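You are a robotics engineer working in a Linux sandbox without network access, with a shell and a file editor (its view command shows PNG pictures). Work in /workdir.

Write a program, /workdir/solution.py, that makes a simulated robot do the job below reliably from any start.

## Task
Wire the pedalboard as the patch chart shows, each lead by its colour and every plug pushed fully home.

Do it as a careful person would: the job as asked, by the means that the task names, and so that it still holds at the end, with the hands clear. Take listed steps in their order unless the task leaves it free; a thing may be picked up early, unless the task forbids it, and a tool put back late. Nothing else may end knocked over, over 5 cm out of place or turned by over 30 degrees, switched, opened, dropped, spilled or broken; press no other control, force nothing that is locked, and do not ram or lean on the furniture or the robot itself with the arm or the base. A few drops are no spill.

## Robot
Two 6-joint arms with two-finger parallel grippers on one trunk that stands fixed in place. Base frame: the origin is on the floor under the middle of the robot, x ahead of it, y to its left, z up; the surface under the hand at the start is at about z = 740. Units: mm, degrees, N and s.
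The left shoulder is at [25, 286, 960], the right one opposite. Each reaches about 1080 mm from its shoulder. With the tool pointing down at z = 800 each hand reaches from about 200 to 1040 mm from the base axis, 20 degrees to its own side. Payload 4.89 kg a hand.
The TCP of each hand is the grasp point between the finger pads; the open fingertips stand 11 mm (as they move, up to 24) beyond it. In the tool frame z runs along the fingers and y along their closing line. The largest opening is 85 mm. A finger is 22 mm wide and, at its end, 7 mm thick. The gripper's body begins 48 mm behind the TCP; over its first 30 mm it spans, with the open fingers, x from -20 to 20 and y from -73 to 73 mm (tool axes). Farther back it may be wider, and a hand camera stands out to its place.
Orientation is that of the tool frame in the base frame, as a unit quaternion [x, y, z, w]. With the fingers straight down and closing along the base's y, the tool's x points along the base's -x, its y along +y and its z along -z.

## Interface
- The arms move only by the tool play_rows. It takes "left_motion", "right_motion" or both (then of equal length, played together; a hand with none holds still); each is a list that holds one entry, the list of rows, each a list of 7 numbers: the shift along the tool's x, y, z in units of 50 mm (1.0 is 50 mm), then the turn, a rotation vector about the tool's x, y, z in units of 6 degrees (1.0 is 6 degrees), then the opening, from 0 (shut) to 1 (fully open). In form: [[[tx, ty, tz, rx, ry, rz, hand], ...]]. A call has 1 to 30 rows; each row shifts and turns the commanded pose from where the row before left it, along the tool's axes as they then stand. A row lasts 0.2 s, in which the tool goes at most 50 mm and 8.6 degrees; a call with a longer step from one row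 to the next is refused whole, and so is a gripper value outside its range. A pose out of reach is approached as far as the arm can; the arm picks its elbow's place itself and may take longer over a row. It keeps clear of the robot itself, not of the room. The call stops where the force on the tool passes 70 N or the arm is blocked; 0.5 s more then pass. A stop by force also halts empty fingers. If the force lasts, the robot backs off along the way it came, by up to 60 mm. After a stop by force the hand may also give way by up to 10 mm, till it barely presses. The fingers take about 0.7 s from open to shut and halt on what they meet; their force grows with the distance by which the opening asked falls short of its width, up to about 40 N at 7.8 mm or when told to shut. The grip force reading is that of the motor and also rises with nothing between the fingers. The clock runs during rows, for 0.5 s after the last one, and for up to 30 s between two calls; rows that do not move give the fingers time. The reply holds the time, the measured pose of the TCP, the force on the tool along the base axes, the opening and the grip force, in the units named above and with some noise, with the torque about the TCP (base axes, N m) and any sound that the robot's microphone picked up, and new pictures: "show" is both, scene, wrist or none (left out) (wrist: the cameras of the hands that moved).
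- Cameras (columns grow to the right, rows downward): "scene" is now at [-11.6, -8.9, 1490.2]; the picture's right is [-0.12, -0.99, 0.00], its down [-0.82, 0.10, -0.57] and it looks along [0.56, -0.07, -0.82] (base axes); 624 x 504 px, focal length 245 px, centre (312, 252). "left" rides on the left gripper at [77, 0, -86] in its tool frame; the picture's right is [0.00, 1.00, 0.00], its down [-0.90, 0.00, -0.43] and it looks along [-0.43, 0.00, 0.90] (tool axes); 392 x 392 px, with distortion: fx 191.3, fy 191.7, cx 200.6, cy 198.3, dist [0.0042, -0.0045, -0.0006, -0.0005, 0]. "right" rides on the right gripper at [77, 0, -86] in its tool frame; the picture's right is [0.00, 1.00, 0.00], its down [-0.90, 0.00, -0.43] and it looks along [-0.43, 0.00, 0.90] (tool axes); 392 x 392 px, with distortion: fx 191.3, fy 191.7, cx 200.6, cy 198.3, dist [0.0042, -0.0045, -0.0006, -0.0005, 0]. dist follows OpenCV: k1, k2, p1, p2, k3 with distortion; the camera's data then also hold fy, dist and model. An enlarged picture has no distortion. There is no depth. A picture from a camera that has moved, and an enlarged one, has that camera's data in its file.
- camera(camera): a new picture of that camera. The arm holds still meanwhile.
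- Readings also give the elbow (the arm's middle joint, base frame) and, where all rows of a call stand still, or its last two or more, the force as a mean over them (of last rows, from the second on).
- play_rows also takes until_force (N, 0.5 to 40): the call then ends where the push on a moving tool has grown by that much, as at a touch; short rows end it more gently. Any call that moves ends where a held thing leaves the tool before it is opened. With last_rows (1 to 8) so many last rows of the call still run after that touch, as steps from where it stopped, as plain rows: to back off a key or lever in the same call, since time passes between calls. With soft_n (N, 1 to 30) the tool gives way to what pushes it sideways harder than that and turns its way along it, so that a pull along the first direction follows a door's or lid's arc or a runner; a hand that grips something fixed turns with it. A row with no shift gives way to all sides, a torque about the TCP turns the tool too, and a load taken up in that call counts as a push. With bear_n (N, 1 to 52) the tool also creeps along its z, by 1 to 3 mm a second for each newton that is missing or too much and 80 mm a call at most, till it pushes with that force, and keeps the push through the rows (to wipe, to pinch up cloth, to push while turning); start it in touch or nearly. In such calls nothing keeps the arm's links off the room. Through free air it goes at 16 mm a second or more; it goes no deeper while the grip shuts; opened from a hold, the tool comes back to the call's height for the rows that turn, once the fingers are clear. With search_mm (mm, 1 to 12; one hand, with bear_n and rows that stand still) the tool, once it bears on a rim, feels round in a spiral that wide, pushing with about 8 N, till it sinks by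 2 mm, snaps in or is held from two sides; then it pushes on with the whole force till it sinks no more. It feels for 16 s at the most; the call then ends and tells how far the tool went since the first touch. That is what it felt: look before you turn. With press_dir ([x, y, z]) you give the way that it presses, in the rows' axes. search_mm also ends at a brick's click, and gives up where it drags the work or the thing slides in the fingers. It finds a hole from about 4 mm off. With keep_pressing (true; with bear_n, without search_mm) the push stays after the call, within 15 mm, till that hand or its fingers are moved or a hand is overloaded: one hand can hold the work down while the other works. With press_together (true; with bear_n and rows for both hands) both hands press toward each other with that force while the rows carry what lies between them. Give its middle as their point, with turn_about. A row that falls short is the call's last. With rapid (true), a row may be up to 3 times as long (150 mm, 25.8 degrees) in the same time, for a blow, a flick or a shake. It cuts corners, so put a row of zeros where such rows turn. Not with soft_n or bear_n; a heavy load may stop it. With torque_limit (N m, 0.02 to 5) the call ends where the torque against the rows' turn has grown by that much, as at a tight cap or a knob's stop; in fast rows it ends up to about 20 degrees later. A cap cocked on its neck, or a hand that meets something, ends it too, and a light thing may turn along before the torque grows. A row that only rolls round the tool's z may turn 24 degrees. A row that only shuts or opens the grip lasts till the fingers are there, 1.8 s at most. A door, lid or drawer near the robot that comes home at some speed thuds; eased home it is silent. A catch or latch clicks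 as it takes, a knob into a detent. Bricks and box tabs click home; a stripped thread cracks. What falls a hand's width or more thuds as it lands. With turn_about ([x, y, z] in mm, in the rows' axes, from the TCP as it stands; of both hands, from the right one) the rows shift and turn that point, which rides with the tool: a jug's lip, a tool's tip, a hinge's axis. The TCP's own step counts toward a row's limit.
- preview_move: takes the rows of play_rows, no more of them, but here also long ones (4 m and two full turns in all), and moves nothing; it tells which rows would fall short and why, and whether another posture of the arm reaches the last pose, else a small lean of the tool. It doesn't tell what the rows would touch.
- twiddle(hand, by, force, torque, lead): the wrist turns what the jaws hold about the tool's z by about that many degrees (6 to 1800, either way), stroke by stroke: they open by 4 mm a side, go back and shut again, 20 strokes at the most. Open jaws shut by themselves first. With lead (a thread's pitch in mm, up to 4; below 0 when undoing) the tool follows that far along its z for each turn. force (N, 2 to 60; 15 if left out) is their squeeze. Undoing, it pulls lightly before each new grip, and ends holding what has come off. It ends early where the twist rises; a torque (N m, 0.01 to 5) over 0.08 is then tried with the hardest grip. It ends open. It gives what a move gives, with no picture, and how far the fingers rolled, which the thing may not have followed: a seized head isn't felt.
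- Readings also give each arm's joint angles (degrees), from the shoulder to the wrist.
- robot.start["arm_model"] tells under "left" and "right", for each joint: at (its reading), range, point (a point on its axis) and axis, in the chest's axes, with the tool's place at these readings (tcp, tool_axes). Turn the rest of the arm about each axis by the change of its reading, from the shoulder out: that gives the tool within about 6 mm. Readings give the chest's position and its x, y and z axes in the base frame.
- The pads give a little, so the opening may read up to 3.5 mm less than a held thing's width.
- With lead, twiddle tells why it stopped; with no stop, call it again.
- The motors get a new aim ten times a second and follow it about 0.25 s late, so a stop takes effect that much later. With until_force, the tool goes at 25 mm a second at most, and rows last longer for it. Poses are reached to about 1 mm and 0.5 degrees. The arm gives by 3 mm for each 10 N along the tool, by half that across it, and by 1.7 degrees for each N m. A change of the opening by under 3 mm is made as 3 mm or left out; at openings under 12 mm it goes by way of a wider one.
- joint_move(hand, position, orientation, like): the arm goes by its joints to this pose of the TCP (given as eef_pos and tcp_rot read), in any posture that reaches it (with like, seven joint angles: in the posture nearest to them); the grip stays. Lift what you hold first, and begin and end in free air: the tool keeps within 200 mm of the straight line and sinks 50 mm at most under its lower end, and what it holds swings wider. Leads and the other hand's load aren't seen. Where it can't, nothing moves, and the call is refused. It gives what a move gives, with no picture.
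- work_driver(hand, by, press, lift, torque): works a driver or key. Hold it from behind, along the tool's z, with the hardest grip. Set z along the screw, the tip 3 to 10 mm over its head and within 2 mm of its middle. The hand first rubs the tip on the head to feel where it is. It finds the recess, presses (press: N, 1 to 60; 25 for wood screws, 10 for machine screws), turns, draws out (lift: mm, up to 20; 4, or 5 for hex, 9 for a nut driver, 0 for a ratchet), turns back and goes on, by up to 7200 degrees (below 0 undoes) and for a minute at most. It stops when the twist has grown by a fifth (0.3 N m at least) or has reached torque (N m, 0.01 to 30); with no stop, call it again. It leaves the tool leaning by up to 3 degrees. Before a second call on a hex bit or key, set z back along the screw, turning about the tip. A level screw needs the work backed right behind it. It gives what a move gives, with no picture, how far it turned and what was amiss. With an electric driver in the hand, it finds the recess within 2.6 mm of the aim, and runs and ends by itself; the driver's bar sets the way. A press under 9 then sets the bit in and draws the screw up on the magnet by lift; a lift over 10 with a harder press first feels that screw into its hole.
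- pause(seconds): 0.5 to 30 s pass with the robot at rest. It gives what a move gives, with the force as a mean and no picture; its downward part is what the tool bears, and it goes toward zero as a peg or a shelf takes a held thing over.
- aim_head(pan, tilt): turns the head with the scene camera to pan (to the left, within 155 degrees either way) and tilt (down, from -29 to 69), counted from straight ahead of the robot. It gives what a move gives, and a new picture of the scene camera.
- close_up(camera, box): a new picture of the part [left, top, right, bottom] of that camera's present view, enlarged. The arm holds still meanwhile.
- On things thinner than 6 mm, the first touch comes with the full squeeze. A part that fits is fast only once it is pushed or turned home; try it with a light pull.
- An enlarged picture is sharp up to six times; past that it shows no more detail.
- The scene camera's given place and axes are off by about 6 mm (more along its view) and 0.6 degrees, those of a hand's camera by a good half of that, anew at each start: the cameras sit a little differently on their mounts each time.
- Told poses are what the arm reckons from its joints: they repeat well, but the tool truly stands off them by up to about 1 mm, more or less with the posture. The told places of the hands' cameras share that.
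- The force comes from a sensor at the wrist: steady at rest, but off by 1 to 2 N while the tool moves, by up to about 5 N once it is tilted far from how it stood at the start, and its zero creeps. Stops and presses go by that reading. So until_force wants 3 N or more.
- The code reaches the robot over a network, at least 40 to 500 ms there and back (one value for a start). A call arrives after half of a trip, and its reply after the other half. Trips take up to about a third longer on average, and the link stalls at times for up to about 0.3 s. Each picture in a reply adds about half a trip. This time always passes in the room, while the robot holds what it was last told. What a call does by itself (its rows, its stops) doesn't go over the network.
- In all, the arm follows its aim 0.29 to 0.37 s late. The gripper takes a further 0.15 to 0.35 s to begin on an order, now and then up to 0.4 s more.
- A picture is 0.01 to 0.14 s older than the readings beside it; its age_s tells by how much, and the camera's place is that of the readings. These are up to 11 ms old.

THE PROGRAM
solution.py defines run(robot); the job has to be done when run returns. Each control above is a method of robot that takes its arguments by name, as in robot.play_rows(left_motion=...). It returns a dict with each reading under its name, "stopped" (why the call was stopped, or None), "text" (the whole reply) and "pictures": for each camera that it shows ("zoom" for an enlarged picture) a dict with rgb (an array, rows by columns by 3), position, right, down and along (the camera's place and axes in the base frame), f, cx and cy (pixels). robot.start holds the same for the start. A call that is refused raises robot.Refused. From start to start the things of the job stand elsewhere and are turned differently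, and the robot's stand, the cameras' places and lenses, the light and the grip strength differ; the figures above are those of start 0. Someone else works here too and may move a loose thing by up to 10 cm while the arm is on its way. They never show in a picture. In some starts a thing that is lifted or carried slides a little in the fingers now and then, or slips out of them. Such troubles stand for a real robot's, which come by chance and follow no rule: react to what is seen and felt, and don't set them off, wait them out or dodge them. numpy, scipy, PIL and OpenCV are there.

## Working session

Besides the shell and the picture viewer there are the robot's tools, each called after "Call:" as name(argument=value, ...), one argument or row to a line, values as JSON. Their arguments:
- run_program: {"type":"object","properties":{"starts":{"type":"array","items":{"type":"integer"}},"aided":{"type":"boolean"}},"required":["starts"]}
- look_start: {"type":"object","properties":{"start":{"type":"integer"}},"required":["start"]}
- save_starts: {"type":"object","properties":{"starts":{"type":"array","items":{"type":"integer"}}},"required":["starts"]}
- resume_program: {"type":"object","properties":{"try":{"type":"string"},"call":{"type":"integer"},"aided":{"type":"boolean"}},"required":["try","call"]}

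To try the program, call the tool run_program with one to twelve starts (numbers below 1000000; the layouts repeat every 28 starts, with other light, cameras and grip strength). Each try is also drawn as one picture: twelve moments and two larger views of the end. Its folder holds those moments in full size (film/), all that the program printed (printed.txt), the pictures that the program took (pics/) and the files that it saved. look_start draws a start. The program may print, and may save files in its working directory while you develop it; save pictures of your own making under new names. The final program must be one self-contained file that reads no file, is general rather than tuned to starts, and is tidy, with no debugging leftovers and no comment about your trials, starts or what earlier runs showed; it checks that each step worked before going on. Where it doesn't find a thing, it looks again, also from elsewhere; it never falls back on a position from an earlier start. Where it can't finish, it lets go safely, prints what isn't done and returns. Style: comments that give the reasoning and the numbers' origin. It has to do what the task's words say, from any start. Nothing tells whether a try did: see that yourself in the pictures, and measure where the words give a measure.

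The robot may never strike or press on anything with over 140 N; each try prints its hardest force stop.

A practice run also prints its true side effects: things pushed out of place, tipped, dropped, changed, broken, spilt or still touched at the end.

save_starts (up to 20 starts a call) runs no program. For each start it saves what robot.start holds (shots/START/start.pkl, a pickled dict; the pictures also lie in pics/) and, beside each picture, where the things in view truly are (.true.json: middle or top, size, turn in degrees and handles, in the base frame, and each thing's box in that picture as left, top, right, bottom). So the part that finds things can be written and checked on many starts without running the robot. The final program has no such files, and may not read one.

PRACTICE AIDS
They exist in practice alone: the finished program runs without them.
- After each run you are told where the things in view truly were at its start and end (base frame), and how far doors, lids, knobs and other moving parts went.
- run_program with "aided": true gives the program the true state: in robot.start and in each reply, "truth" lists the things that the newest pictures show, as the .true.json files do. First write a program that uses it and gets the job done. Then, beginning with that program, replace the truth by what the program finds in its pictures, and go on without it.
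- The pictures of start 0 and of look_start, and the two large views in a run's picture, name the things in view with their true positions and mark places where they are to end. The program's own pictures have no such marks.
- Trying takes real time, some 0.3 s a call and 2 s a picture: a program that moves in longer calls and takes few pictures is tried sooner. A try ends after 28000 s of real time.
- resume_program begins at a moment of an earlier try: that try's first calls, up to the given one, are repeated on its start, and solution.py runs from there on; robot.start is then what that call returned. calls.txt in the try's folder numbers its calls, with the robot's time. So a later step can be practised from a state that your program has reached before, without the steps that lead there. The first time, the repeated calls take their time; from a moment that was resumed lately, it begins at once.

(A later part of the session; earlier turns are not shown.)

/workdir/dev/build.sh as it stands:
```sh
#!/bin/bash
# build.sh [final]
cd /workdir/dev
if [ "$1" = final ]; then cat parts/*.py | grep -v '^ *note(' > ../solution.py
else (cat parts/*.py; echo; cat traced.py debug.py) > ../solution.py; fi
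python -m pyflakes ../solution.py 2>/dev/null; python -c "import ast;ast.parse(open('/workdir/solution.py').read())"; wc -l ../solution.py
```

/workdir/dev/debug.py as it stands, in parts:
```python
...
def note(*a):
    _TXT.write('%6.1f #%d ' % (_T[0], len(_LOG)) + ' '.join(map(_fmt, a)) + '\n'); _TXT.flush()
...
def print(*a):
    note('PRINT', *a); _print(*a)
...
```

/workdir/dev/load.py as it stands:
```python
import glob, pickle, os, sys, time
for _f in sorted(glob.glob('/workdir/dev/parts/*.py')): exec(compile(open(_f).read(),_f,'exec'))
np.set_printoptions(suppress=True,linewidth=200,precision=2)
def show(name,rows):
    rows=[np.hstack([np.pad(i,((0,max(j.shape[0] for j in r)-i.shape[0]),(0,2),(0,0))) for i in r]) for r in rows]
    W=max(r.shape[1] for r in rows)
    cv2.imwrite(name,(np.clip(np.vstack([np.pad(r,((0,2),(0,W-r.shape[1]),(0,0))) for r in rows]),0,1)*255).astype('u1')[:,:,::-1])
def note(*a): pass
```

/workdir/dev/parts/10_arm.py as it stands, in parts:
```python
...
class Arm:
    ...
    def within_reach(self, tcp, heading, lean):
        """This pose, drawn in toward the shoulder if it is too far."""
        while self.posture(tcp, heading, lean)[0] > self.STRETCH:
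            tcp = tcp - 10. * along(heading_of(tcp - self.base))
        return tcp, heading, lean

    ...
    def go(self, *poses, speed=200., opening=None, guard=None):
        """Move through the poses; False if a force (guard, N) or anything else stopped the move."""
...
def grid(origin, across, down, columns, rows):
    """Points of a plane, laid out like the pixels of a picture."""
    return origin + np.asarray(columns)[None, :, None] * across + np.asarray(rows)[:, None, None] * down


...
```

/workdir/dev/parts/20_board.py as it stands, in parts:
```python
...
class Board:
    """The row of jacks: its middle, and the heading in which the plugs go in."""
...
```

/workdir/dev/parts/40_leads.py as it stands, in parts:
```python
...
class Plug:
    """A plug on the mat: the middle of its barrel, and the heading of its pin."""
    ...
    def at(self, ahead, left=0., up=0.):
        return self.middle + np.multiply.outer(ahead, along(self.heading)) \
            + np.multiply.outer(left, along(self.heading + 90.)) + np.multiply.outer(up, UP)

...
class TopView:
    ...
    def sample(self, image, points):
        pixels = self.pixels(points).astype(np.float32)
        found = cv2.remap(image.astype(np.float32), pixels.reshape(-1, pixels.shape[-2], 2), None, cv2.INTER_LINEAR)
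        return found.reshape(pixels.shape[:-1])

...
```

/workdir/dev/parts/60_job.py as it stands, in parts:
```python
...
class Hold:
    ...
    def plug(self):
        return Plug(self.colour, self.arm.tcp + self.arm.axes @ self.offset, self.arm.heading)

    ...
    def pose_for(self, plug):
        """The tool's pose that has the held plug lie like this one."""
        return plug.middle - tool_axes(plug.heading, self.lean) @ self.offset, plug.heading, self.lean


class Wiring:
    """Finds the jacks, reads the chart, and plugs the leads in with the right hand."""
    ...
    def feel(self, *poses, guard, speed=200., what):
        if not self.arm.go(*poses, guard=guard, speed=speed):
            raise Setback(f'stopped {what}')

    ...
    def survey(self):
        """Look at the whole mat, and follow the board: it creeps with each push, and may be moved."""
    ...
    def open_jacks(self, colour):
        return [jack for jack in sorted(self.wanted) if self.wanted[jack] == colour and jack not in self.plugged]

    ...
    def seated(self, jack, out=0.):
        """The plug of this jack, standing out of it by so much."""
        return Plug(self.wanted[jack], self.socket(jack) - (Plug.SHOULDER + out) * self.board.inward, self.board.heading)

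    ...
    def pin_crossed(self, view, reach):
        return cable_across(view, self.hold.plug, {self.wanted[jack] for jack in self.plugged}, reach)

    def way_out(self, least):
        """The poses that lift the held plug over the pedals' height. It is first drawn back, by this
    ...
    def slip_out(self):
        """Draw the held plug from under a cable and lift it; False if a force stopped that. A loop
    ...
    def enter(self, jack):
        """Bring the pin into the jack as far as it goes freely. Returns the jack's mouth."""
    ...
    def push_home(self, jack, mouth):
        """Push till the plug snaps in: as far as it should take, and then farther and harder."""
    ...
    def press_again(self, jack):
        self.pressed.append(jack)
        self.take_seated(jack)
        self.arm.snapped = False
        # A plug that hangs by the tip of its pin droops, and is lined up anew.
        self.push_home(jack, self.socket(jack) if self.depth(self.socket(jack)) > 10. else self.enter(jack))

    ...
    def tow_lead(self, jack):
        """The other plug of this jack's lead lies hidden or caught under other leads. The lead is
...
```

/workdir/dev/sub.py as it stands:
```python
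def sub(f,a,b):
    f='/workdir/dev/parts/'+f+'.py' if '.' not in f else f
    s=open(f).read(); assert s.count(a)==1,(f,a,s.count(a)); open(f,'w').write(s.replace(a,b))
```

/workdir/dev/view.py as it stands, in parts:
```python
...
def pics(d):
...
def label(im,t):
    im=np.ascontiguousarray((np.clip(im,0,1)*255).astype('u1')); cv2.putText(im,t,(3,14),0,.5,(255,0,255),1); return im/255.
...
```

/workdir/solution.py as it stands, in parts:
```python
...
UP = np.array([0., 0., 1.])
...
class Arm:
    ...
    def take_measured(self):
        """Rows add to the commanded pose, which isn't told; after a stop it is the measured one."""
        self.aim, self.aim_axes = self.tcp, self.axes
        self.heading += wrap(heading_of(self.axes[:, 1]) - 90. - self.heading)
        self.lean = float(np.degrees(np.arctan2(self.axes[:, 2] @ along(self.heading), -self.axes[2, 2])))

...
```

```bash
cd /workdir/dev && cut -c1-200 runs/033_start314/log.txt | grep -v 'rise\|shift:153<draw_out\|look_down' | sed -n 1,110p; python - <<'E'
exec(open("view.py").read().split("if __name__")[0])
S=[(i,v,b) for i,w,v,b,bench,plugged,e in pics('/workdir/runs/033_start314') if w[1:3]==['look_down','survey']]
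out=[label(v.sample(grid(b.at(0,0,-37),b.right,-b.inward,np.arange(-330,330,1.5),np.arange(-50,380,1.5))),'#%d'%i) for i,v,b in S[3:11]]
show('t.png',[out[:4],out[4:]])
E
```

```text
 981.1 #4 moved [0.  0.3] 0.1 False
1022.2 #10 find_plugs -> (blue@[-182.  -47.]/46/0.62)
1022.2 #10 choose -> (blue@[-182.  -47.]/46/0.62 9)
1031.6 #11     go:139<travel:919<look_over:1210 [-139.3  -91.8  190.7] F [-1.  -1.   0.4] gap 85.0
1031.6 #12 closer blue@[-182.  -47.]/46/0.62 None gone False
1031.6 #12 PRINT Setback: it is no longer where it was.
1039.4 #14 moved [-0.  -0.5] 0.0 False
1080.7 #20 find_plugs -> (blue@[-173.  -51.]/58/0.65)
1080.7 #20 choose -> (blue@[-173.  -51.]/58/0.65 9)
1090.3 #21     go:139<travel:919<hover:1216 [-115.6  -86.3  123.4] F [-0.6 -1.4  0.5] gap 24.5
1090.3 #22 closer blue@[-173.  -51.]/58/0.65 blue@[-187.  -42.]/40/0.84 gone False
1095.1 #23     go:139<travel:919<look_over:1210 [-150.   -91.6  189.9] F [-0.9 -0.8 -0.1] gap 85.0
1095.1 #24 closer blue@[-187.  -42.]/40/0.84 blue@[-176.  -47.]/60/0.62 gone False
1095.1 #24 grasp None covered True
1097.0 #25     go:139<travel:919<look_over:1210 [-150.   -91.6  189.9] F [-0.7 -0.8  0. ] gap 85.0
1097.0 #26 closer blue@[-187.  -42.]/40/0.84 blue@[-176.  -48.]/60/0.61 gone False
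1097.0 #26 PRINT Setback: neither the plug nor its cable can be reached.
1105.3 #28 moved [-0.  0.] 0.0 False
1146.5 #34 find_plugs -> (blue@[-173.  -51.]/57/0.62)
1146.5 #34 choose -> (blue@[-173.  -51.]/57/0.62 9)
1156.3 #35     go:139<travel:919<hover:1216 [-122.   -84.1  125.6] F [-0.9 -2.  -0.4] gap 23.4
1156.3 #36 closer blue@[-173.  -51.]/57/0.62 blue@[-185.  -43.]/41/0.84 gone False
1160.8 #37     go:139<travel:919<look_over:1210 [-146.4  -92.2  189.9] F [-1.4 -0.8 -0.2] gap 85.0
1160.8 #38 closer blue@[-185.  -43.]/41/0.84 None gone False
1160.8 #38 grasp None covered True
1162.7 #39     go:139<travel:919<look_over:1210 [-146.4  -92.1  190.1] F [-1.1 -0.5  0.1] gap 85.0
1162.7 #40 closer blue@[-185.  -43.]/41/0.84 None gone False
1162.7 #40 PRINT Setback: neither the plug nor its cable can be reached.
1170.8 #42 moved [0. 0.] 0.0 False
1211.8 #48 find_plugs -> (blue@[-173.  -52.]/57/0.62)
1211.8 #48 choose -> (blue@[-173.  -52.]/57/0.62 9)
1221.6 #49     go:139<travel:919<hover:1216 [-121.4  -84.6  125.9] F [-0.9 -1.5  0.8] gap 23.4
1221.6 #50 closer blue@[-173.  -52.]/57/0.62 blue@[-186.  -43.]/42/0.84 gone False
1226.2 #51     go:139<travel:919<look_over:1210 [-146.1  -91.3  190.2] F [-1.4 -0.5  0.2] gap 85.0
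1226.2 #52 closer blue@[-186.  -43.]/42/0.84 None gone False
1226.2 #52 grasp None covered True
1228.1 #53     go:139<travel:919<look_over:1210 [-146.1  -91.2  190.4] F [-1.1 -0.6  0. ] gap 85.0
1228.1 #54 closer blue@[-186.  -43.]/42/0.84 None gone False
1228.1 #54 PRINT Setback: neither the plug nor its cable can be reached.
1236.2 #56 moved [0.  0.3] 0.1 False
1277.4 #62 find_plugs -> (blue@[-174.  -51.]/57/0.63)
1288.2 #63     go:139<travel:919<take_seated:1445 [-18.8 -28.9  89.2] F [-0.9 -0.6  0.3] gap 24.5
1288.2 #64 press 4 [12.   0.3  3.5]
1292.8 #65     go:139<feel:911<take_seated:1454 [-19.1 -19.6  20.3] F [-1.  -1.1  0.2] gap 24.5
1294.5 #66     grip:158<take_seated:1455<tow_lead:1531 [-19.3 -19.8  20.3] F [-1.9 -1.6  0.2] gap 14.0
1298.3 #67     go:139<feel:911<tow_lead:1532 [-19.4 -60.5  20.3] F [-1.4  0.3  0.2] gap 14.0 heard: pop
1298.3 #67 tow lead 4
1320.0 #68     go:139<tow_lead:1536<next_plug:1565 [  58.9 -486.4   59.5] F [-1.4 -0.3 -0.2] gap 14.0
1341.4 #69     go:139<carry:1311<tow_lead:1537 [-18.4 -73.7  63.2] F [-0.8 -1.6 -0.8] gap 14.0
1344.3 #70     go:139<feel:911<line_up:1336 [-18.  -60.9  20.7] F [-0.8 -0.9  0. ] gap 14.0
1344.3 #71 in hand [ 0.3 -0.6  0.2]
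1344.3 #71 dip -0.4
1344.3 #71 jack 4 seen -0.1 0.3
1346.3 #72     go:139<feel:911<line_up:1367 [-19.9 -52.7  20.7] F [-0.7 -1.1  0.2] gap 14.0
1350.3 #73     go:139<shift:153<push:1378 [-19.7 -37.7  20.8] F [-3.  -7.   1.4] gap 14.0
1350.3 #73 push 13.0 True snapped False depth 11.0 force 7.0
1351.6 #74     go:139<shift:153<push:1381 [-19.9 -37.9  20.7] F [-1.6 -1.9 -0.3] gap 14.0
1355.7 #75     go:139<shift:153<push:1378 [-19.6 -19.4  20.8] F [ -2.5 -16.    3.7] gap 14.0 heard: snap
1355.7 #75 push 33.5 True snapped True depth 29.2 force 16.0
1357.2 #76     go:139<shift:153<push:1381 [-19.7 -19.5  20.6] F [-1.3 -0.9  0.3] gap 14.0
1358.9 #77     grip:158<release:1414<push_home:1410 [-19.6 -19.5  20.6] F [-1.4 -0.7  0.3] gap 24.8
1372.9 #81 moved [-0.1  0. ] -0.2 False
1421.9 #88     go:139<travel:919<plugs_in_row:1470 [ -1.2 -53.8 194.8] F [-0.7 -0.6 -0.1] gap 85.0
1421.9 #93 find_plugs -> ()
1430.6 #94     go:139<travel:919<take_seated:1445 [-19.3 -28.5  90.5] F [-0.9 -0.3  0.5] gap 24.1
1430.6 #95 press 4 [12.3 -0.   3.3]
1435.2 #96     go:139<feel:911<take_seated:1454 [-18.8 -19.5  19. ] F [-0.6 -1.   0.6] gap 24.1
1436.8 #97     grip:158<take_seated:1455<tow_lead:1531 [-19.1 -19.7  19.4] F [-1.9 -1.4  0.4] gap 14.0
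1440.7 #98     go:139<feel:911<tow_lead:1532 [-19.3 -60.3  20.4] F [-0.5 -0.6  0.1] gap 14.0 heard: pop
1440.7 #98 tow lead 4
1462.5 #99     go:139<tow_lead:1536<next_plug:1565 [  60.4 -485.9   59.6] F [-0.5 -0.9 -0.3] gap 13.6
1483.9 #100     go:139<carry:1311<tow_lead:1537 [-19.  -73.2  63.2] F [-0.8 -1.5 -0.5] gap 13.6
1486.9 #101     go:139<feel:911<line_up:1336 [-19.5 -60.3  19.8] F [-1.1 -0.9 -0.3] gap 13.6
1486.9 #102 in hand [-0.6 -0.7 -0.2]
1486.9 #102 dip 0.6
1486.9 #102 jack 4 seen 0.1 -0.4
1488.8 #103     go:139<feel:911<line_up:1367 [-19.1 -52.6  19.7] F [-0.6 -1.1  0.4] gap 13.6
1493.0 #104     go:139<shift:153<push:1378 [-19.4 -37.9  19.1] F [-1.2 -7.   1.1] gap 13.6
1493.0 #104 push 13.0 True snapped False depth 10.6 force 7.0
1494.2 #105     go:139<shift:153<push:1381 [-19.4 -38.2  19. ] F [-0.9 -1.8  0. ] gap 13.6
1498.3 #106     go:139<shift:153<push:1378 [-19.5 -19.5  19.6] F [ -2.5 -17.3   4.4] gap 13.6 heard: snap
1498.3 #106 push 33.5 True snapped True depth 29.0 force 17.3
1499.8 #107     go:139<shift:153<push:1381 [-19.6 -19.7  19.3] F [-1.6 -2.4  1.5] gap 13.6
1501.6 #108     grip:158<release:1414<push_home:1410 [-19.6 -19.7  19.3] F [-1. -1.  0.] gap 24.8
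1515.6 #112 moved [-0.  0.] 0.0 False
1565.0 #119     go:139<travel:919<plugs_in_row:1470 [ -0.4 -53.5 194.4] F [-0.9 -0.6  0.3] gap 84.7
1565.0 #124 find_plugs -> ()
1573.6 #125     go:139<travel:919<take_seated:1445 [-18.5 -28.5  90.1] F [-0.7 -0.4  0.3] gap 24.1
1573.6 #126 press 4 [11.8 -0.1  3.5]
1578.2 #127     go:139<feel:911<take_seated:1454 [-18.4 -20.8  19.8] F [-1.1 -0.5  0.3] gap 24.1
1579.8 #128     grip:158<take_seated:1455<tow_lead:1531 [-19.2 -20.7  19.9] F [-3.9 -1.1  0.3] gap 14.0
1583.7 #129     go:139<feel:911<tow_lead:1532 [-18.5 -61.4  20.7] F [-1.1 -0.5  0.6] gap 14.0 heard: pop
1583.7 #129 tow lead 4
1605.5 #130     go:139<tow_lead:1536<next_plug:1565 [  60.  -487.6   60.9] F [-0.9 -0.5 -0.3] gap 13.6
1627.1 #131     go:139<carry:1311<tow_lead:1537 [-18.6 -73.7  62.9] F [-0.4 -1.  -0.6] gap 13.6
1630.0 #132     go:139<feel:911<line_up:1336 [-18.7 -61.3  19.8] F [-0.9 -0.5  0. ] gap 13.6
1630.0 #133 in hand [-0.4 -0.5  2.3]
1630.0 #133 dip -5.1
1631.9 #134     go:139<feel:911<line_up:1336 [-19.2 -59.9  19.8] F [-1.  -0.8 -0.6] gap 13.6
1631.9 #135 in hand [0.1 0.  0.2]
1631.9 #135 dip -0.5
1631.9 #135 jack 4 seen -0.0 -0.1
1633.9 #136     go:139<feel:911<line_up:1367 [-19.5 -51.7  19.9] F [-0.8 -0.9 -0.3] gap 13.6
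1637.8 #137     go:139<shift:153<push:1378 [-19.7 -36.8  20. ] F [-2.2 -7.6  1.9] gap 13.6
1637.8 #137 push 13.0 True snapped False depth 11.2 force 7.6
1639.1 #138     go:139<shift:153<push:1381 [-19.8 -36.9  19.8] F [-1.3 -2.3  0.2] gap 13.6
1643.0 #139     go:139<shift:153<push:1378 [-19.6 -18.5  19.7] F [ -1.7 -14.8   1.9] gap 13.6 heard: snap
1643.0 #139 push 33.5 True snapped True depth 29.4 force 14.8
1644.5 #140     go:139<shift:153<push:1381 [-19.6 -18.6  19.5] F [-2.1 -2.9 -0.3] gap 13.6
1646.1 #141     grip:158<release:1414<push_home:1410 [-18.7 -17.8  19.6] F [-0.8 -0.9  0.1] gap 24.8
```

View /workdir/dev/t.png

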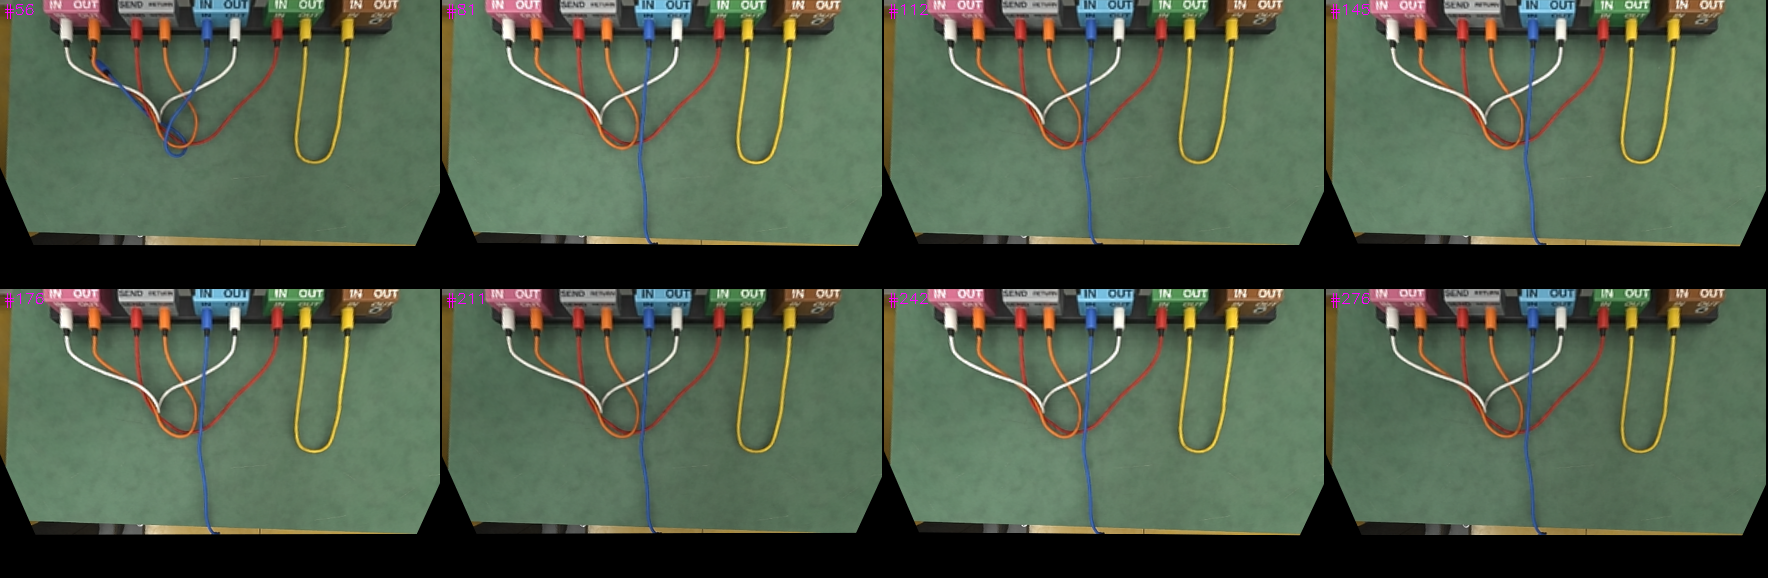

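```bash
cd /workdir/dev && cat > ed9.py <<'E'
from sub import sub
sub('60_job', '''    def tow_lead(self, jack):
        """The other plug of this jack's lead lies hidden or caught under other leads. The lead is
        unplugged, towed out onto the open mat by this plug, and plugged in again."""
''', '''    def lay_anew(self, jack):
        """The other plug of this jack's lead lies hidden or caught under other leads. The lead is
        unplugged and lifted till that plug dangles; on the way back it is laid on top, to one side."""
''')
sub('60_job', '''        # The other plug trails some 320 mm behind, and so stops just outside the loops.
        far = Plug(self.hold.colour, self.board.at(60., -480., 40.), self.board.heading)
        note('tow lead', jack)
        self.arm.go(*self.way_out(0.), self.hold.pose_for(far), guard=11.)
''', '''        # The lead hangs 430 mm down, and 60 mm behind the held plug.
        right = Board.JACKS[jack] - 230. * np.sign(Board.JACKS[jack])
        high = Plug(self.hold.colour, self.board.at(right, -160., 450.), self.board.heading)
        note('lay anew', jack)
        self.arm.go(*self.way_out(0.), self.arm.within_reach(*self.hold.pose_for(high)), guard=11.)
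''')
sub('60_job', 'self.tow_lead(jack)', 'self.lay_anew(jack)')
E
python ed9.py
cat > inject2.txt <<'E'

# ---- practice only: lay every lead anew once, as soon as its first plug is in
_next = Wiring.next_plug
_DONE = set()
def _forced(self):
    for jack in sorted(self.plugged):
        c = self.wanted[jack]
        if self.open_jacks(c) and c not in _DONE:
            _DONE.add(c); return self.lay_anew(jack)
    _next(self)
Wiring.next_plug = _forced
E
python resume.py 031_314 303 10
```

```text
1674 ../solution.py
```

Call:
resume_program(
  try="031_start314",
  call=303,
)

```text
start 314: the program ran to its end; ended at 1691 s after 198 calls; force stops 0; side effects: none; picture: runs/034_start314/film.png
truly, at the start (base frame, mm): red patch lead middle [544.0, -99.0, 744.0]; red patch plug middle [606.0, -1.0, 747.0], turned -46.0 degrees; red patch plug middle [647.0, -25.0, 747.0], turned -44.0 degrees; yellow patch lead middle [689.0, -217.0, 744.0]; yellow patch plug middle [769.0, -124.0, 747.0], turned -50.0 degrees; yellow patch plug middle [797.0, -165.0, 747.0], turned -52.0 degrees; blue patch lead middle [512.0, -48.0, 744.0]; blue patch plug middle [558.0, 71.0, 747.0], turned -32.0 degrees; blue patch plug middle [589.0, 36.0, 747.0], turned -29.0 degrees; white patch lead middle [788.0, -306.0, 743.0]; white patch plug middle [839.0, -196.0, 747.0], turned -36.0 degrees; white patch plug middle [878.0, -224.0, 747.0], turned -36.0 degrees; orange patch lead middle [645.0, -191.0, 744.0]; orange patch plug middle [676.0, -74.0, 747.0], turned -27.0 degrees; orange patch plug middle [720.0, -96.0, 747.0], turned -27.0 degrees; pedalboard middle [814.0, 51.0, 780.0], turned -43.0 degrees
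truly, at the end (base frame, mm): red patch lead middle [696.0, -75.0, 771.0]; red patch plug middle [684.0, 76.0, 784.0], turned -42.0 degrees; red patch plug middle [824.0, -51.0, 784.0], turned -42.0 degrees; yellow patch lead middle [794.0, -181.0, 762.0]; yellow patch plug middle [853.0, -77.0, 784.0], turned -42.0 degrees; yellow patch plug middle [895.0, -115.0, 784.0], turned -42.0 degrees; blue patch lead middle [778.0, -144.0, 771.0]; blue patch plug middle [754.0, 13.0, 784.0], turned -42.0 degrees; blue patch plug middle [923.0, -140.0, 784.0], turned -43.0 degrees; white patch lead middle [648.0, 7.0, 777.0]; white patch plug middle [782.0, -13.0, 784.0], turned -43.0 degrees; white patch plug middle [614.0, 140.0, 784.0], turned -42.0 degrees; orange patch lead middle [605.0, -5.0, 761.0]; orange patch plug middle [641.0, 115.0, 784.0], turned -42.0 degrees; orange patch plug middle [712.0, 51.0, 784.0], turned -42.0 degrees; pedalboard middle [819.0, 56.0, 780.0], turned -42.0 degrees
Setback: it is no longer where it was.
Setback: neither the plug nor its cable can be reached.
Setback: neither the plug nor its cable can be reached.
Setback: neither the plug nor its cable can be reached.
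Setback: a plug has come out of its jack.
All leads are plugged as the chart shows, and seen fully home.
```

```bash
cd /workdir/dev && cut -c1-200 runs/034_start314/log.txt | grep -v 'rise\|shift:153<draw_out\|look_down' | sed -n 34,160p; python - <<'E'
exec(open("view.py").read().split("if __name__")[0])
S=[(i,v,b) for i,w,v,b,bench,plugged,e in pics('/workdir/runs/034_start314') if w[1:3]==['look_down','survey']]
out=[label(v.sample(grid(b.at(0,0,-37),b.right,-b.inward,np.arange(-330,330,1.5),np.arange(-50,380,1.5))),'#%d'%i) for i,v,b in S[3:11]]
show('t.png',[out[:4],out[4:]])
E
```

```text
1226.3 #51     go:139<travel:919<look_over:1210 [-149.1  -91.7  190.2] F [-1.  -0.7  0.5] gap 85.0
1226.3 #52 closer blue@[-187.  -42.]/40/0.85 None gone False
1226.3 #52 grasp None covered True
1228.3 #53     go:139<travel:919<look_over:1210 [-149.   -91.7  190.1] F [-1.1 -0.7  0.6] gap 85.0
1228.3 #54 closer blue@[-187.  -42.]/40/0.85 None gone False
1228.3 #54 PRINT Setback: neither the plug nor its cable can be reached.
1236.4 #56 moved [-0.   0.3] -0.1 False
1277.9 #62 find_plugs -> (blue@[-182.  -47.]/46/0.62)
1288.8 #63     go:139<travel:919<take_seated:1445 [-20.1 -29.6  90.2] F [-1.2 -0.3  0.6] gap 24.5
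1288.8 #64 press 4 [11.6  0.   3.4]
1293.3 #65     go:139<feel:911<take_seated:1454 [-18.8 -21.2  19.9] F [-1.1 -0.4  0.1] gap 24.5
1295.2 #66     grip:158<take_seated:1455<lay_anew:1531 [-19.1 -21.3  19.9] F [-2.9 -0.8 -0.2] gap 14.0
1299.1 #67     go:139<feel:911<lay_anew:1532 [-18.2 -61.6  20.4] F [-1.2 -0.3  0.2] gap 14.0 heard: pop
1299.1 #67 lay anew 4
1321.4 #68     go:139<lay_anew:1537<next_plug:1566 [ 194.2 -191.9  469.9] F [-1.4 -0.5 -1.2] gap 13.6
1323.8 #69     go:139<carry:1311<lay_anew:1538 [ 193.2 -192.6  496.9] F [-1.1 -0.9 -0.2] gap 13.6
1336.5 #70     go:139<feel:911<line_up:1336 [  87.3 -120.8  237.2] F [-0.9 -0.4 -0.2] gap 13.6
1336.5 #71 in hand [-0.3 -0.6  1.2]
1336.5 #71 dip -2.6
1343.1 #72     go:139<feel:911<line_up:1336 [ 33.3 -90.3 128.1] F [-1.  -0.7  0. ] gap 13.6
1343.1 #73 in hand [ 0.2 -0.2  0.1]
1343.1 #73 dip -0.3
1343.1 #73 jack 4 seen 0.1 -0.4
1347.4 #74     go:139<feel:911<line_up:1367 [  7.5 -68.   73.9] F [-1.2 -1.   0.7] gap 13.6
1353.8 #75     go:139<shift:153<push:1378 [  7.  -36.2  74.3] F [-1.4  0.   0.1] gap 13.6
1353.8 #75 push 13.0 True snapped False depth 13.3 force -0.0
1355.2 #76     go:139<shift:153<push:1381 [  7.4 -39.1  74.5] F [-0.9 -0.2  0.5] gap 13.6
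1359.3 #77     go:139<shift:153<push:1378 [  7.1 -16.7  74.4] F [-0.9 -0.7  0.1] gap 13.6
1359.3 #77 push 33.5 True snapped False depth 32.8 force 0.7
1360.6 #78     go:139<shift:153<push:1381 [  7.2 -18.2  74. ] F [-1.2 -0.7 -0.2] gap 13.6
1362.7 #79     go:139<shift:153<push:1378 [  7.4 -10.7  74.2] F [-0.7 -0.3  0.2] gap 13.6
1362.7 #79 push 38.0 True snapped False depth 38.7 force 0.3
1363.9 #80     go:139<shift:153<push:1381 [  7.6 -10.7  74.3] F [-0.4 -0.3  0. ] gap 13.6
1365.6 #81     grip:158<release:1414<push_home:1410 [  7.4 -10.7  74.2] F [-0.8 -0.8  0. ] gap 24.8
1377.6 #85 moved [ 0. -0.] 0.0 False
1377.6 #85 find_plugs -> (blue@[ 142. -181.]/-127/1.01)
1377.6 #85 choose -> (blue@[ 142. -181.]/-127/1.01 9)
1387.5 #86     go:139<travel:919<hover:1216 [ 140.  -180.3  131.1] F [-1.2 -0.3  0.3] gap 23.4
1387.5 #87 closer blue@[ 142. -181.]/-127/1.01 blue@[ 141. -181.]/-127/1.14 gone False
1387.5 #87 grasp Grasp(blue@[ 141. -181.]/-127/1.14 lean 0 room 5.0 open 24.0 aside 0.0 entry [15. 21.  0.]) covered True
1392.1 #88     go:139<travel:919<take:1243 [ 135.6 -154.3   66.4] F [-0.7 -0.9  0. ] gap 0.0
1397.0 #89     go:139<feel:911<take:1245 [ 139.4 -180.5   -1.7] F [-0.9 -0.6 -0.4] gap 0.0
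1398.8 #90     grip:158<take:1246<plug_in:1428 [ 139.4 -180.4   -1.5] F [-0.9 -0.3 -0.6] gap 24.1
1401.9 #91     go:139<take:1248<plug_in:1428 [ 139.7 -180.1  -15.5] F [-0.8 -0.2  1.5] gap 24.1 stopped in row 9 (right hand): the force on the tool changed by as muc
1403.3 #92     go:139<feel:911<take:1249 [ 140.  -180.2  -15.9] F [-0.9 -2.   5.7] gap 24.5
1404.8 #93     go:139<take:1253<plug_in:1428 [ 139.5 -179.9  -15.5] F [-0.4 -0.9  0.5] gap 24.1
1406.7 #94     grip:158<take:1254<plug_in:1428 [ 139.4 -180.1  -15. ] F [-1.3 -0.4  2.1] gap 14.0
1406.7 #95 in hand [-0.7  1.  -0. ]
1412.9 #96     go:139<slip_out:1296<carry:1309 [ 110.3 -158.5   64.2] F [-0.5 -0.8 -0.9] gap 14.0
1419.9 #98     go:139<carry:1309<plug_in:1434 [210.6 -68.8  64.9] F [-1.4 -0.5 -0.6] gap 14.0
1422.8 #99     go:139<feel:911<line_up:1336 [210.  -55.6  21.4] F [-0.9 -0.7 -0.5] gap 14.0
1422.8 #100 in hand [-0.2 -1.7  0.3]
1422.8 #100 dip -1.0
1422.8 #100 jack 9 seen 0.0 0.2
1424.8 #101     go:139<feel:911<line_up:1367 [207.8 -46.7  21.7] F [-0.8 -0.6  0. ] gap 14.0
1428.8 #102     go:139<shift:153<push:1378 [208.3 -31.9  21.3] F [-1.2 -5.5 -0.4] gap 14.0
1428.8 #102 push 13.0 True snapped False depth 10.8 force 5.5
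1430.0 #103     go:139<shift:153<push:1381 [208.3 -32.   21.2] F [-0.7 -1.1 -0.8] gap 14.0
1434.1 #104     go:139<shift:153<push:1378 [209.8 -13.9  20. ] F [  0.2 -14.7  -1.2] gap 13.6
1434.1 #104 push 33.5 True snapped False depth 28.7 force 14.7
1435.6 #105     go:139<shift:153<push:1381 [209.7 -14.   19.8] F [ 3.5  0.7 -3.6] gap 13.6
1437.9 #106     go:139<shift:153<push:1378 [210.1  -9.8  19.7] F [  1.5 -14.2  -1. ] gap 14.0
1437.9 #106 push 38.0 True snapped False depth 32.8 force 14.2
1439.4 #107     go:139<shift:153<push:1381 [210.1  -9.9  19.5] F [ 4.   0.4 -2.8] gap 14.0
1441.5 #108     grip:158<release:1414<push_home:1410 [210.1  -9.9  19.5] F [-0.5 -0.9 -0.3] gap 24.5
1459.7 #112 moved [1.9 4. ] 1.2 False
1461.7 #114 moved [-0.2  0. ] -0.0 False
1474.4 #115     go:139<travel:919<take_seated:1445 [208.7 -28.5  89.8] F [-0.9 -0.8 -0.1] gap 23.4
1474.4 #116 press 9 [ 5.4  0.4 -0.1]
1478.9 #117     go:139<feel:911<take_seated:1454 [207.9 -26.6  19.9] F [-0.7 -1.2  0.5] gap 23.4
1480.5 #118     grip:158<take_seated:1455<press_again:1463 [208.  -26.7  19.9] F [-0.4 -0.8  1. ] gap 14.0
1483.1 #119     go:139<shift:153<push:1378 [208.7 -18.9  19.8] F [ -3.8 -11.6   1.8] gap 13.6 heard: snap
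1483.1 #119 push 33.5 True snapped True depth 30.0 force 11.6
1484.4 #120     go:139<shift:153<push:1381 [208.5 -19.   19.6] F [-1.8 -1.3  0.4] gap 13.6
1486.1 #121     grip:158<release:1414<push_home:1410 [208.5 -19.   19.6] F [-1.1 -0.7  0. ] gap 24.8
1504.1 #125 moved [-0.   0.3] -0.1 False
1508.8 #126     go:139<travel:919<plugs_in_row:1470 [ -0.5 -54.3 194.4] F [-0.7 -0.9 -0.1] gap 84.7
1508.8 #131 check 0.2 (-0.1 0.0 -0.1 0.4 98.8 -0.1 0.1 0.0 0.0 -0.1)
1517.5 #132     go:139<travel:919<take_seated:1445 [-19.1 -28.8  89.5] F [-1.  -0.7  0.7] gap 24.5
1517.5 #133 press 4 None
1517.5 #133 PRINT Setback: a plug has come out of its jack.
1529.5 #137 moved [ 0.  -0.2] 0.1 False
1529.5 #137 find_plugs -> (blue@[ 41. -29.]/-12/0.98)
1529.5 #137 choose -> (blue@[ 41. -29.]/-12/0.98 4)
1534.0 #138     go:139<travel:919<look_over:1210 [ 27.6 -91.2 189.8] F [-1.5 -0.4  0.6] gap 84.7
1534.0 #139 closer blue@[ 41. -29.]/-12/0.98 blue@[ 40. -23.]/-13/0.94 gone False
1534.0 #139 grasp None covered False
1535.9 #140     go:139<travel:919<look_over:1210 [ 25.7 -85.9 189.7] F [-1.3 -1.   0.8] gap 84.7
1535.9 #141 closer blue@[ 40. -23.]/-13/0.94 blue@[ 40. -24.]/-13/0.94 gone False
1535.9 #141 drag blue@[ 40. -24.]/-13/0.94 49.0 Grasp(blue@[ 39. -72.]/27/1.00 lean 0 room 5.0 open 16.0 aside 0.0 entry None) to blue@[ 152. -100.]/0/1.00
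1543.5 #142     go:139<travel:919<take:1239 [ 39.6 -72.6  66.7] F [-0.7 -0.1  0.2] gap 16.4
1547.3 #143     go:139<feel:911<take:1241 [ 39.2 -71.8  -0.6] F [-1.1 -0.3  0.7] gap 16.4
1550.2 #144     go:139<take:1248<drag_out:1520 [ 39.3 -71.3 -18.1] F [-0.9 -0.5  0.5] gap 16.4
1551.8 #145     grip:158<take:1254<drag_out:1520 [ 39.3 -71.3 -18. ] F [-0.7 -0.4  0.5] gap 3.1
1556.4 #146     go:139<drag_out:1523<plug_in:1426 [  91.1 -118.8   -1.9] F [-3.3  3.7  0.5] gap 3.1 stopped in row 3 (right hand): the force on the tool changed by as muc
1556.4 #146 give way -2.3 4.0
1558.2 #147     go:139<shift:153<give_way:943 [  81.7 -103.3   -3.5] F [-0.8 -0.6 -0.1] gap 3.1
1559.9 #148     go:139<shift:153<lower:996 [  81.4 -103.2  -17.8] F [-0.8  0.  -0.1] gap 3.1
1561.8 #149     grip:158<release:1414<drag_out:1526 [  81.2 -103.2  -17.6] F [-1.6  0.2  0.5] gap 25.2
1579.7 #155 moved [0.5 0.3] -0.1 False
1579.7 #155 find_plugs -> (blue@[ 70. -80.]/37/1.01)
1579.7 #155 choose -> (blue@[ 70. -80.]/37/1.01 4)
1587.2 #156     go:139<travel:919<hover:1216 [ 71.2 -81.5 131.7] F [-0.9 -0.8  0.5] gap 24.5
1587.2 #157 closer blue@[ 70. -80.]/37/1.01 blue@[ 66. -78.]/32/1.09 gone False
1587.2 #157 grasp Grasp(blue@[ 66. -78.]/32/1.09 lean 0 room 5.0 open 24.0 aside 0.0 entry [-2.  0.  0.]) covered False
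1591.6 #158     go:139<travel:919<take:1243 [ 65.3 -80.9  66.8] F [-1.6 -0.3  0.1] gap 0.0
1595.6 #159     go:139<feel:911<take:1245 [ 67.4 -79.1  -1.4] F [-0.9 -0.3  0.4] gap 0.0
1597.3 #160     grip:158<take:1246<plug_in:1428 [ 67.2 -79.3  -1.6] F [-1.4 -1.4 -0.1] gap 23.4
1600.1 #161     go:139<take:1248<plug_in:1428 [ 67.4 -79.5 -18.1] F [-1.4 -1.1  0.8] gap 23.4
1601.8 #162     grip:158<take:1254<plug_in:1428 [ 67.3 -79.5 -18.5] F [-0.8 -1.   0. ] gap 14.0
1601.8 #163 in hand [-2.3 -0.4 -3.3]
1610.3 #164     go:139<carry:1311<plug_in:1434 [-19.1 -65.9  61.1] F [-0.7 -0.6 -0.8] gap 13.6
1613.1 #165     go:139<feel:911<line_up:1336 [-19.8 -53.5  17.5] F [-0.6 -0.3  0.2] gap 13.6
1613.1 #166 in hand [ 0.6  0.1 -3.2]
1613.1 #166 dip 13.9
1615.2 #167     go:139<feel:911<line_up:1336 [-19.2 -54.2  16.5] F [-1.2 -1.1  0.8] gap 13.6
1615.2 #168 in hand [-0.3 -0.2  1.8]
1615.2 #168 dip -3.0
1617.2 #169     go:139<feel:911<line_up:1336 [-19.  -53.8  15.5] F [-1.  -0.9  0.6] gap 13.6
1617.2 #170 in hand [-0.4 -0.1 -0. ]
1617.2 #170 dip 0.1
1617.2 #170 jack 4 seen -0.2 -0.1
1619.2 #171     go:139<feel:911<line_up:1367 [-20.5 -45.5  15.8] F [-1.2 -0.6  0.5] gap 13.6
1623.3 #172     go:139<shift:153<push:1378 [-20.1 -29.7  15.7] F [-0.7 -5.9 -1.4] gap 13.6
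1623.3 #172 push 13.0 True snapped False depth 11.6 force 5.9
1624.6 #173     go:139<shift:153<push:1381 [-20.1 -29.7  15.7] F [-0.5 -1.2 -2.3] gap 13.6
1628.5 #174     go:139<shift:153<push:1378 [-19.9 -14.9  15.3] F [ -2.2 -22.    0.9] gap 13.6
```

View /workdir/dev/t.png

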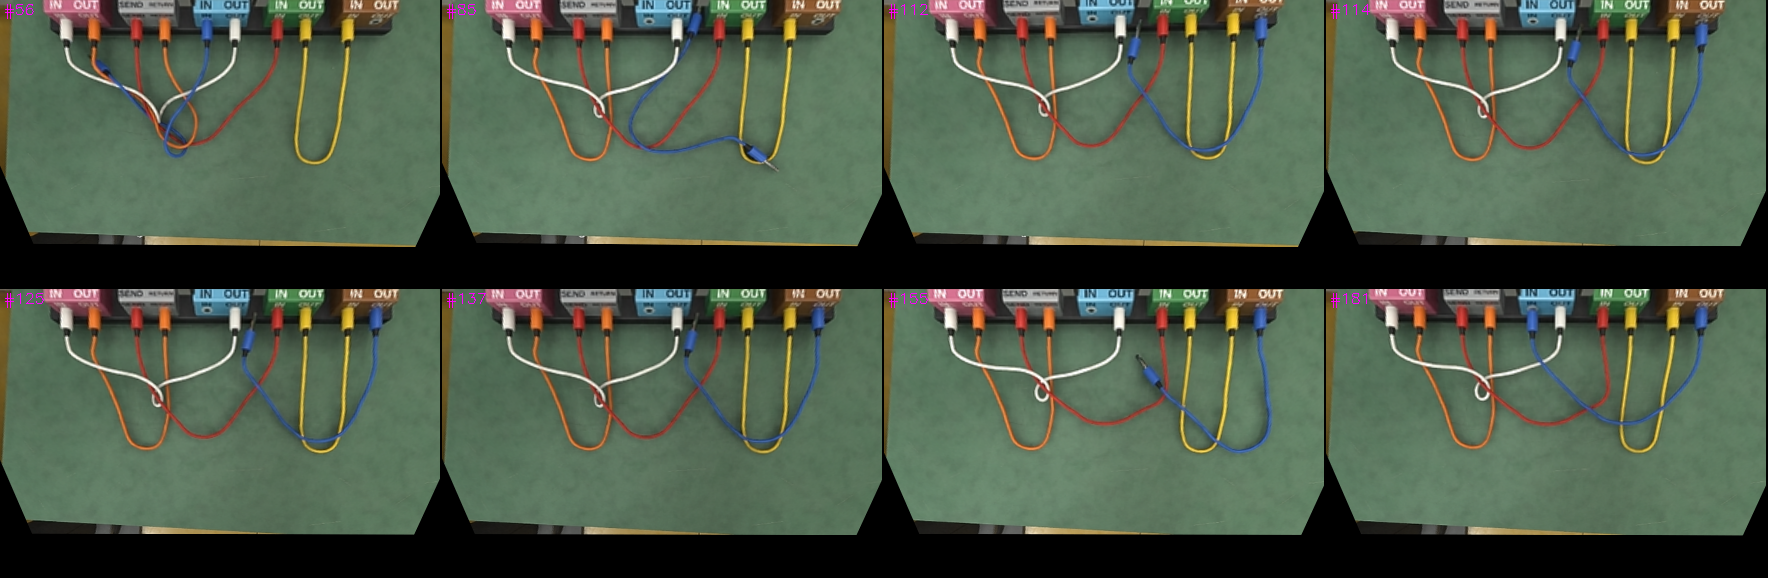

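```bash
cd /workdir/dev && python - <<'E'
import pickle
L=pickle.load(open('runs/034_start314/log.pkl','rb'))
print(L[68]['reply']['stopped']); print([l for l in L[68]['reply']['text'].split('\n') if not l.startswith(('left_','right_','chest'))])
E
cat > ed10.py <<'E'
from sub import sub
sub('10_arm', '''            if self.reply['stopped']:
                self.take_measured()
''', '''            # A row out of reach ends the call too. The firmest push leaves the tool 9 mm short.
            if self.reply['stopped'] or np.linalg.norm(self.aim - self.tcp) > 15.:
                self.take_measured()
''')
sub('60_job', '''    def carry(self, jack, pin_covered):
        """Bring the held plug over its jack. Its cable may drag others along, which takes up to 10 N."""
        over = self.seated(jack, self.HOME + 25.)
        over.middle += 43. * UP
        if pin_covered:
            arrived = self.slip_out() and self.arm.go(self.hold.pose_for(over), guard=11.)
        else:
            arrived = self.arm.go(*self.way_out(0.), self.hold.pose_for(over), guard=11.)
''', '''    def pose_over(self, jack):
        """The held plug before its jack, and so high that the fingers pass the other leads."""
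        over = self.seated(jack, self.HOME + 25.)
        over.middle += 43. * UP
        return self.hold.pose_for(over)

    def carry(self, jack, pin_covered):
        """Bring the held plug over its jack. Its cable may drag others along, which takes up to 10 N."""
        if pin_covered:
            arrived = self.slip_out() and self.arm.go(self.pose_over(jack), guard=11.)
        else:
            arrived = self.arm.go(*self.way_out(0.), self.pose_over(jack), guard=11.)
''')
sub('60_job', "self.feel(*high, self.hold.pose_for(over), guard=13.", "self.feel(*high, self.pose_over(jack), guard=13.")
sub('60_job', '''    def plug_in(self, plug, jack):
''', '''    def insert(self, jack):
        """Put the held plug into its jack. If it isn't heard to snap in, it is looked at and pressed again."""
        self.push_home(jack, self.enter(jack))
        if not self.arm.snapped:
            self.survey()
            self.press_again(jack)

    def plug_in(self, plug, jack):
''')
sub('60_job', '''self.pin_crossed(view, 70.))
        self.push_home(jack, self.enter(jack))
        if not self.arm.snapped:
            self.survey()
            self.press_again(jack)
''', '''self.pin_crossed(view, 70.))
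        self.insert(jack)
''')
sub('60_job', '''        self.carry(jack, False)
        self.push_home(jack, self.enter(jack))
''', '''        self.feel(self.pose_over(jack), guard=11., what='with the lead in hand')
        self.insert(jack)
''')
E
python ed10.py; grep -n 'def lay_anew' -A16 parts/60_job.py; ./build.sh; cat inject2.txt >> ../solution.py
```

```text
None
['t: 1323.8', 'right hand out of reach, approached as far as the arm can: row 2 (row 2: joint 3 at its end (1 is at the shoulder); short by 14.0 mm and 0.0 degrees)', "right joints allow a turn about the tool's z of: [220.0, -120.0]", 'head pan, tilt: [3.0, 40.1]']
690:    def lay_anew(self, jack):
691-        """The other plug of this jack's lead lies hidden or caught under other leads. The lead is
692-        unplugged and lifted till that plug dangles; on the way back it is laid on top, to one side."""
693-        self.take_seated(jack)
694-        self.feel(self.hold.pose_for(self.seated(jack, self.HOME + 12.)), speed=15., guard=24., what='in drawing a plug')
695-        # The lead hangs 430 mm down, and 60 mm behind the held plug.
696-        right = Board.JACKS[jack] - 230. * np.sign(Board.JACKS[jack])
697-        high = Plug(self.hold.colour, self.board.at(right, -160., 450.), self.board.heading)
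698-        note('lay anew', jack)
699-        self.arm.go(*self.way_out(0.), self.arm.within_reach(*self.hold.pose_for(high)), guard=11.)
700-        self.feel(self.pose_over(jack), guard=11., what='with the lead in hand')
701-        self.insert(jack)
702-
703-    def let_go(self):
704-        """Lay a held plug down on a free spot, and lift the hand clear."""
705-        arm = self.arm
706-        if self.hold is not None and arm.gap > 1.:
1683 ../solution.py
```

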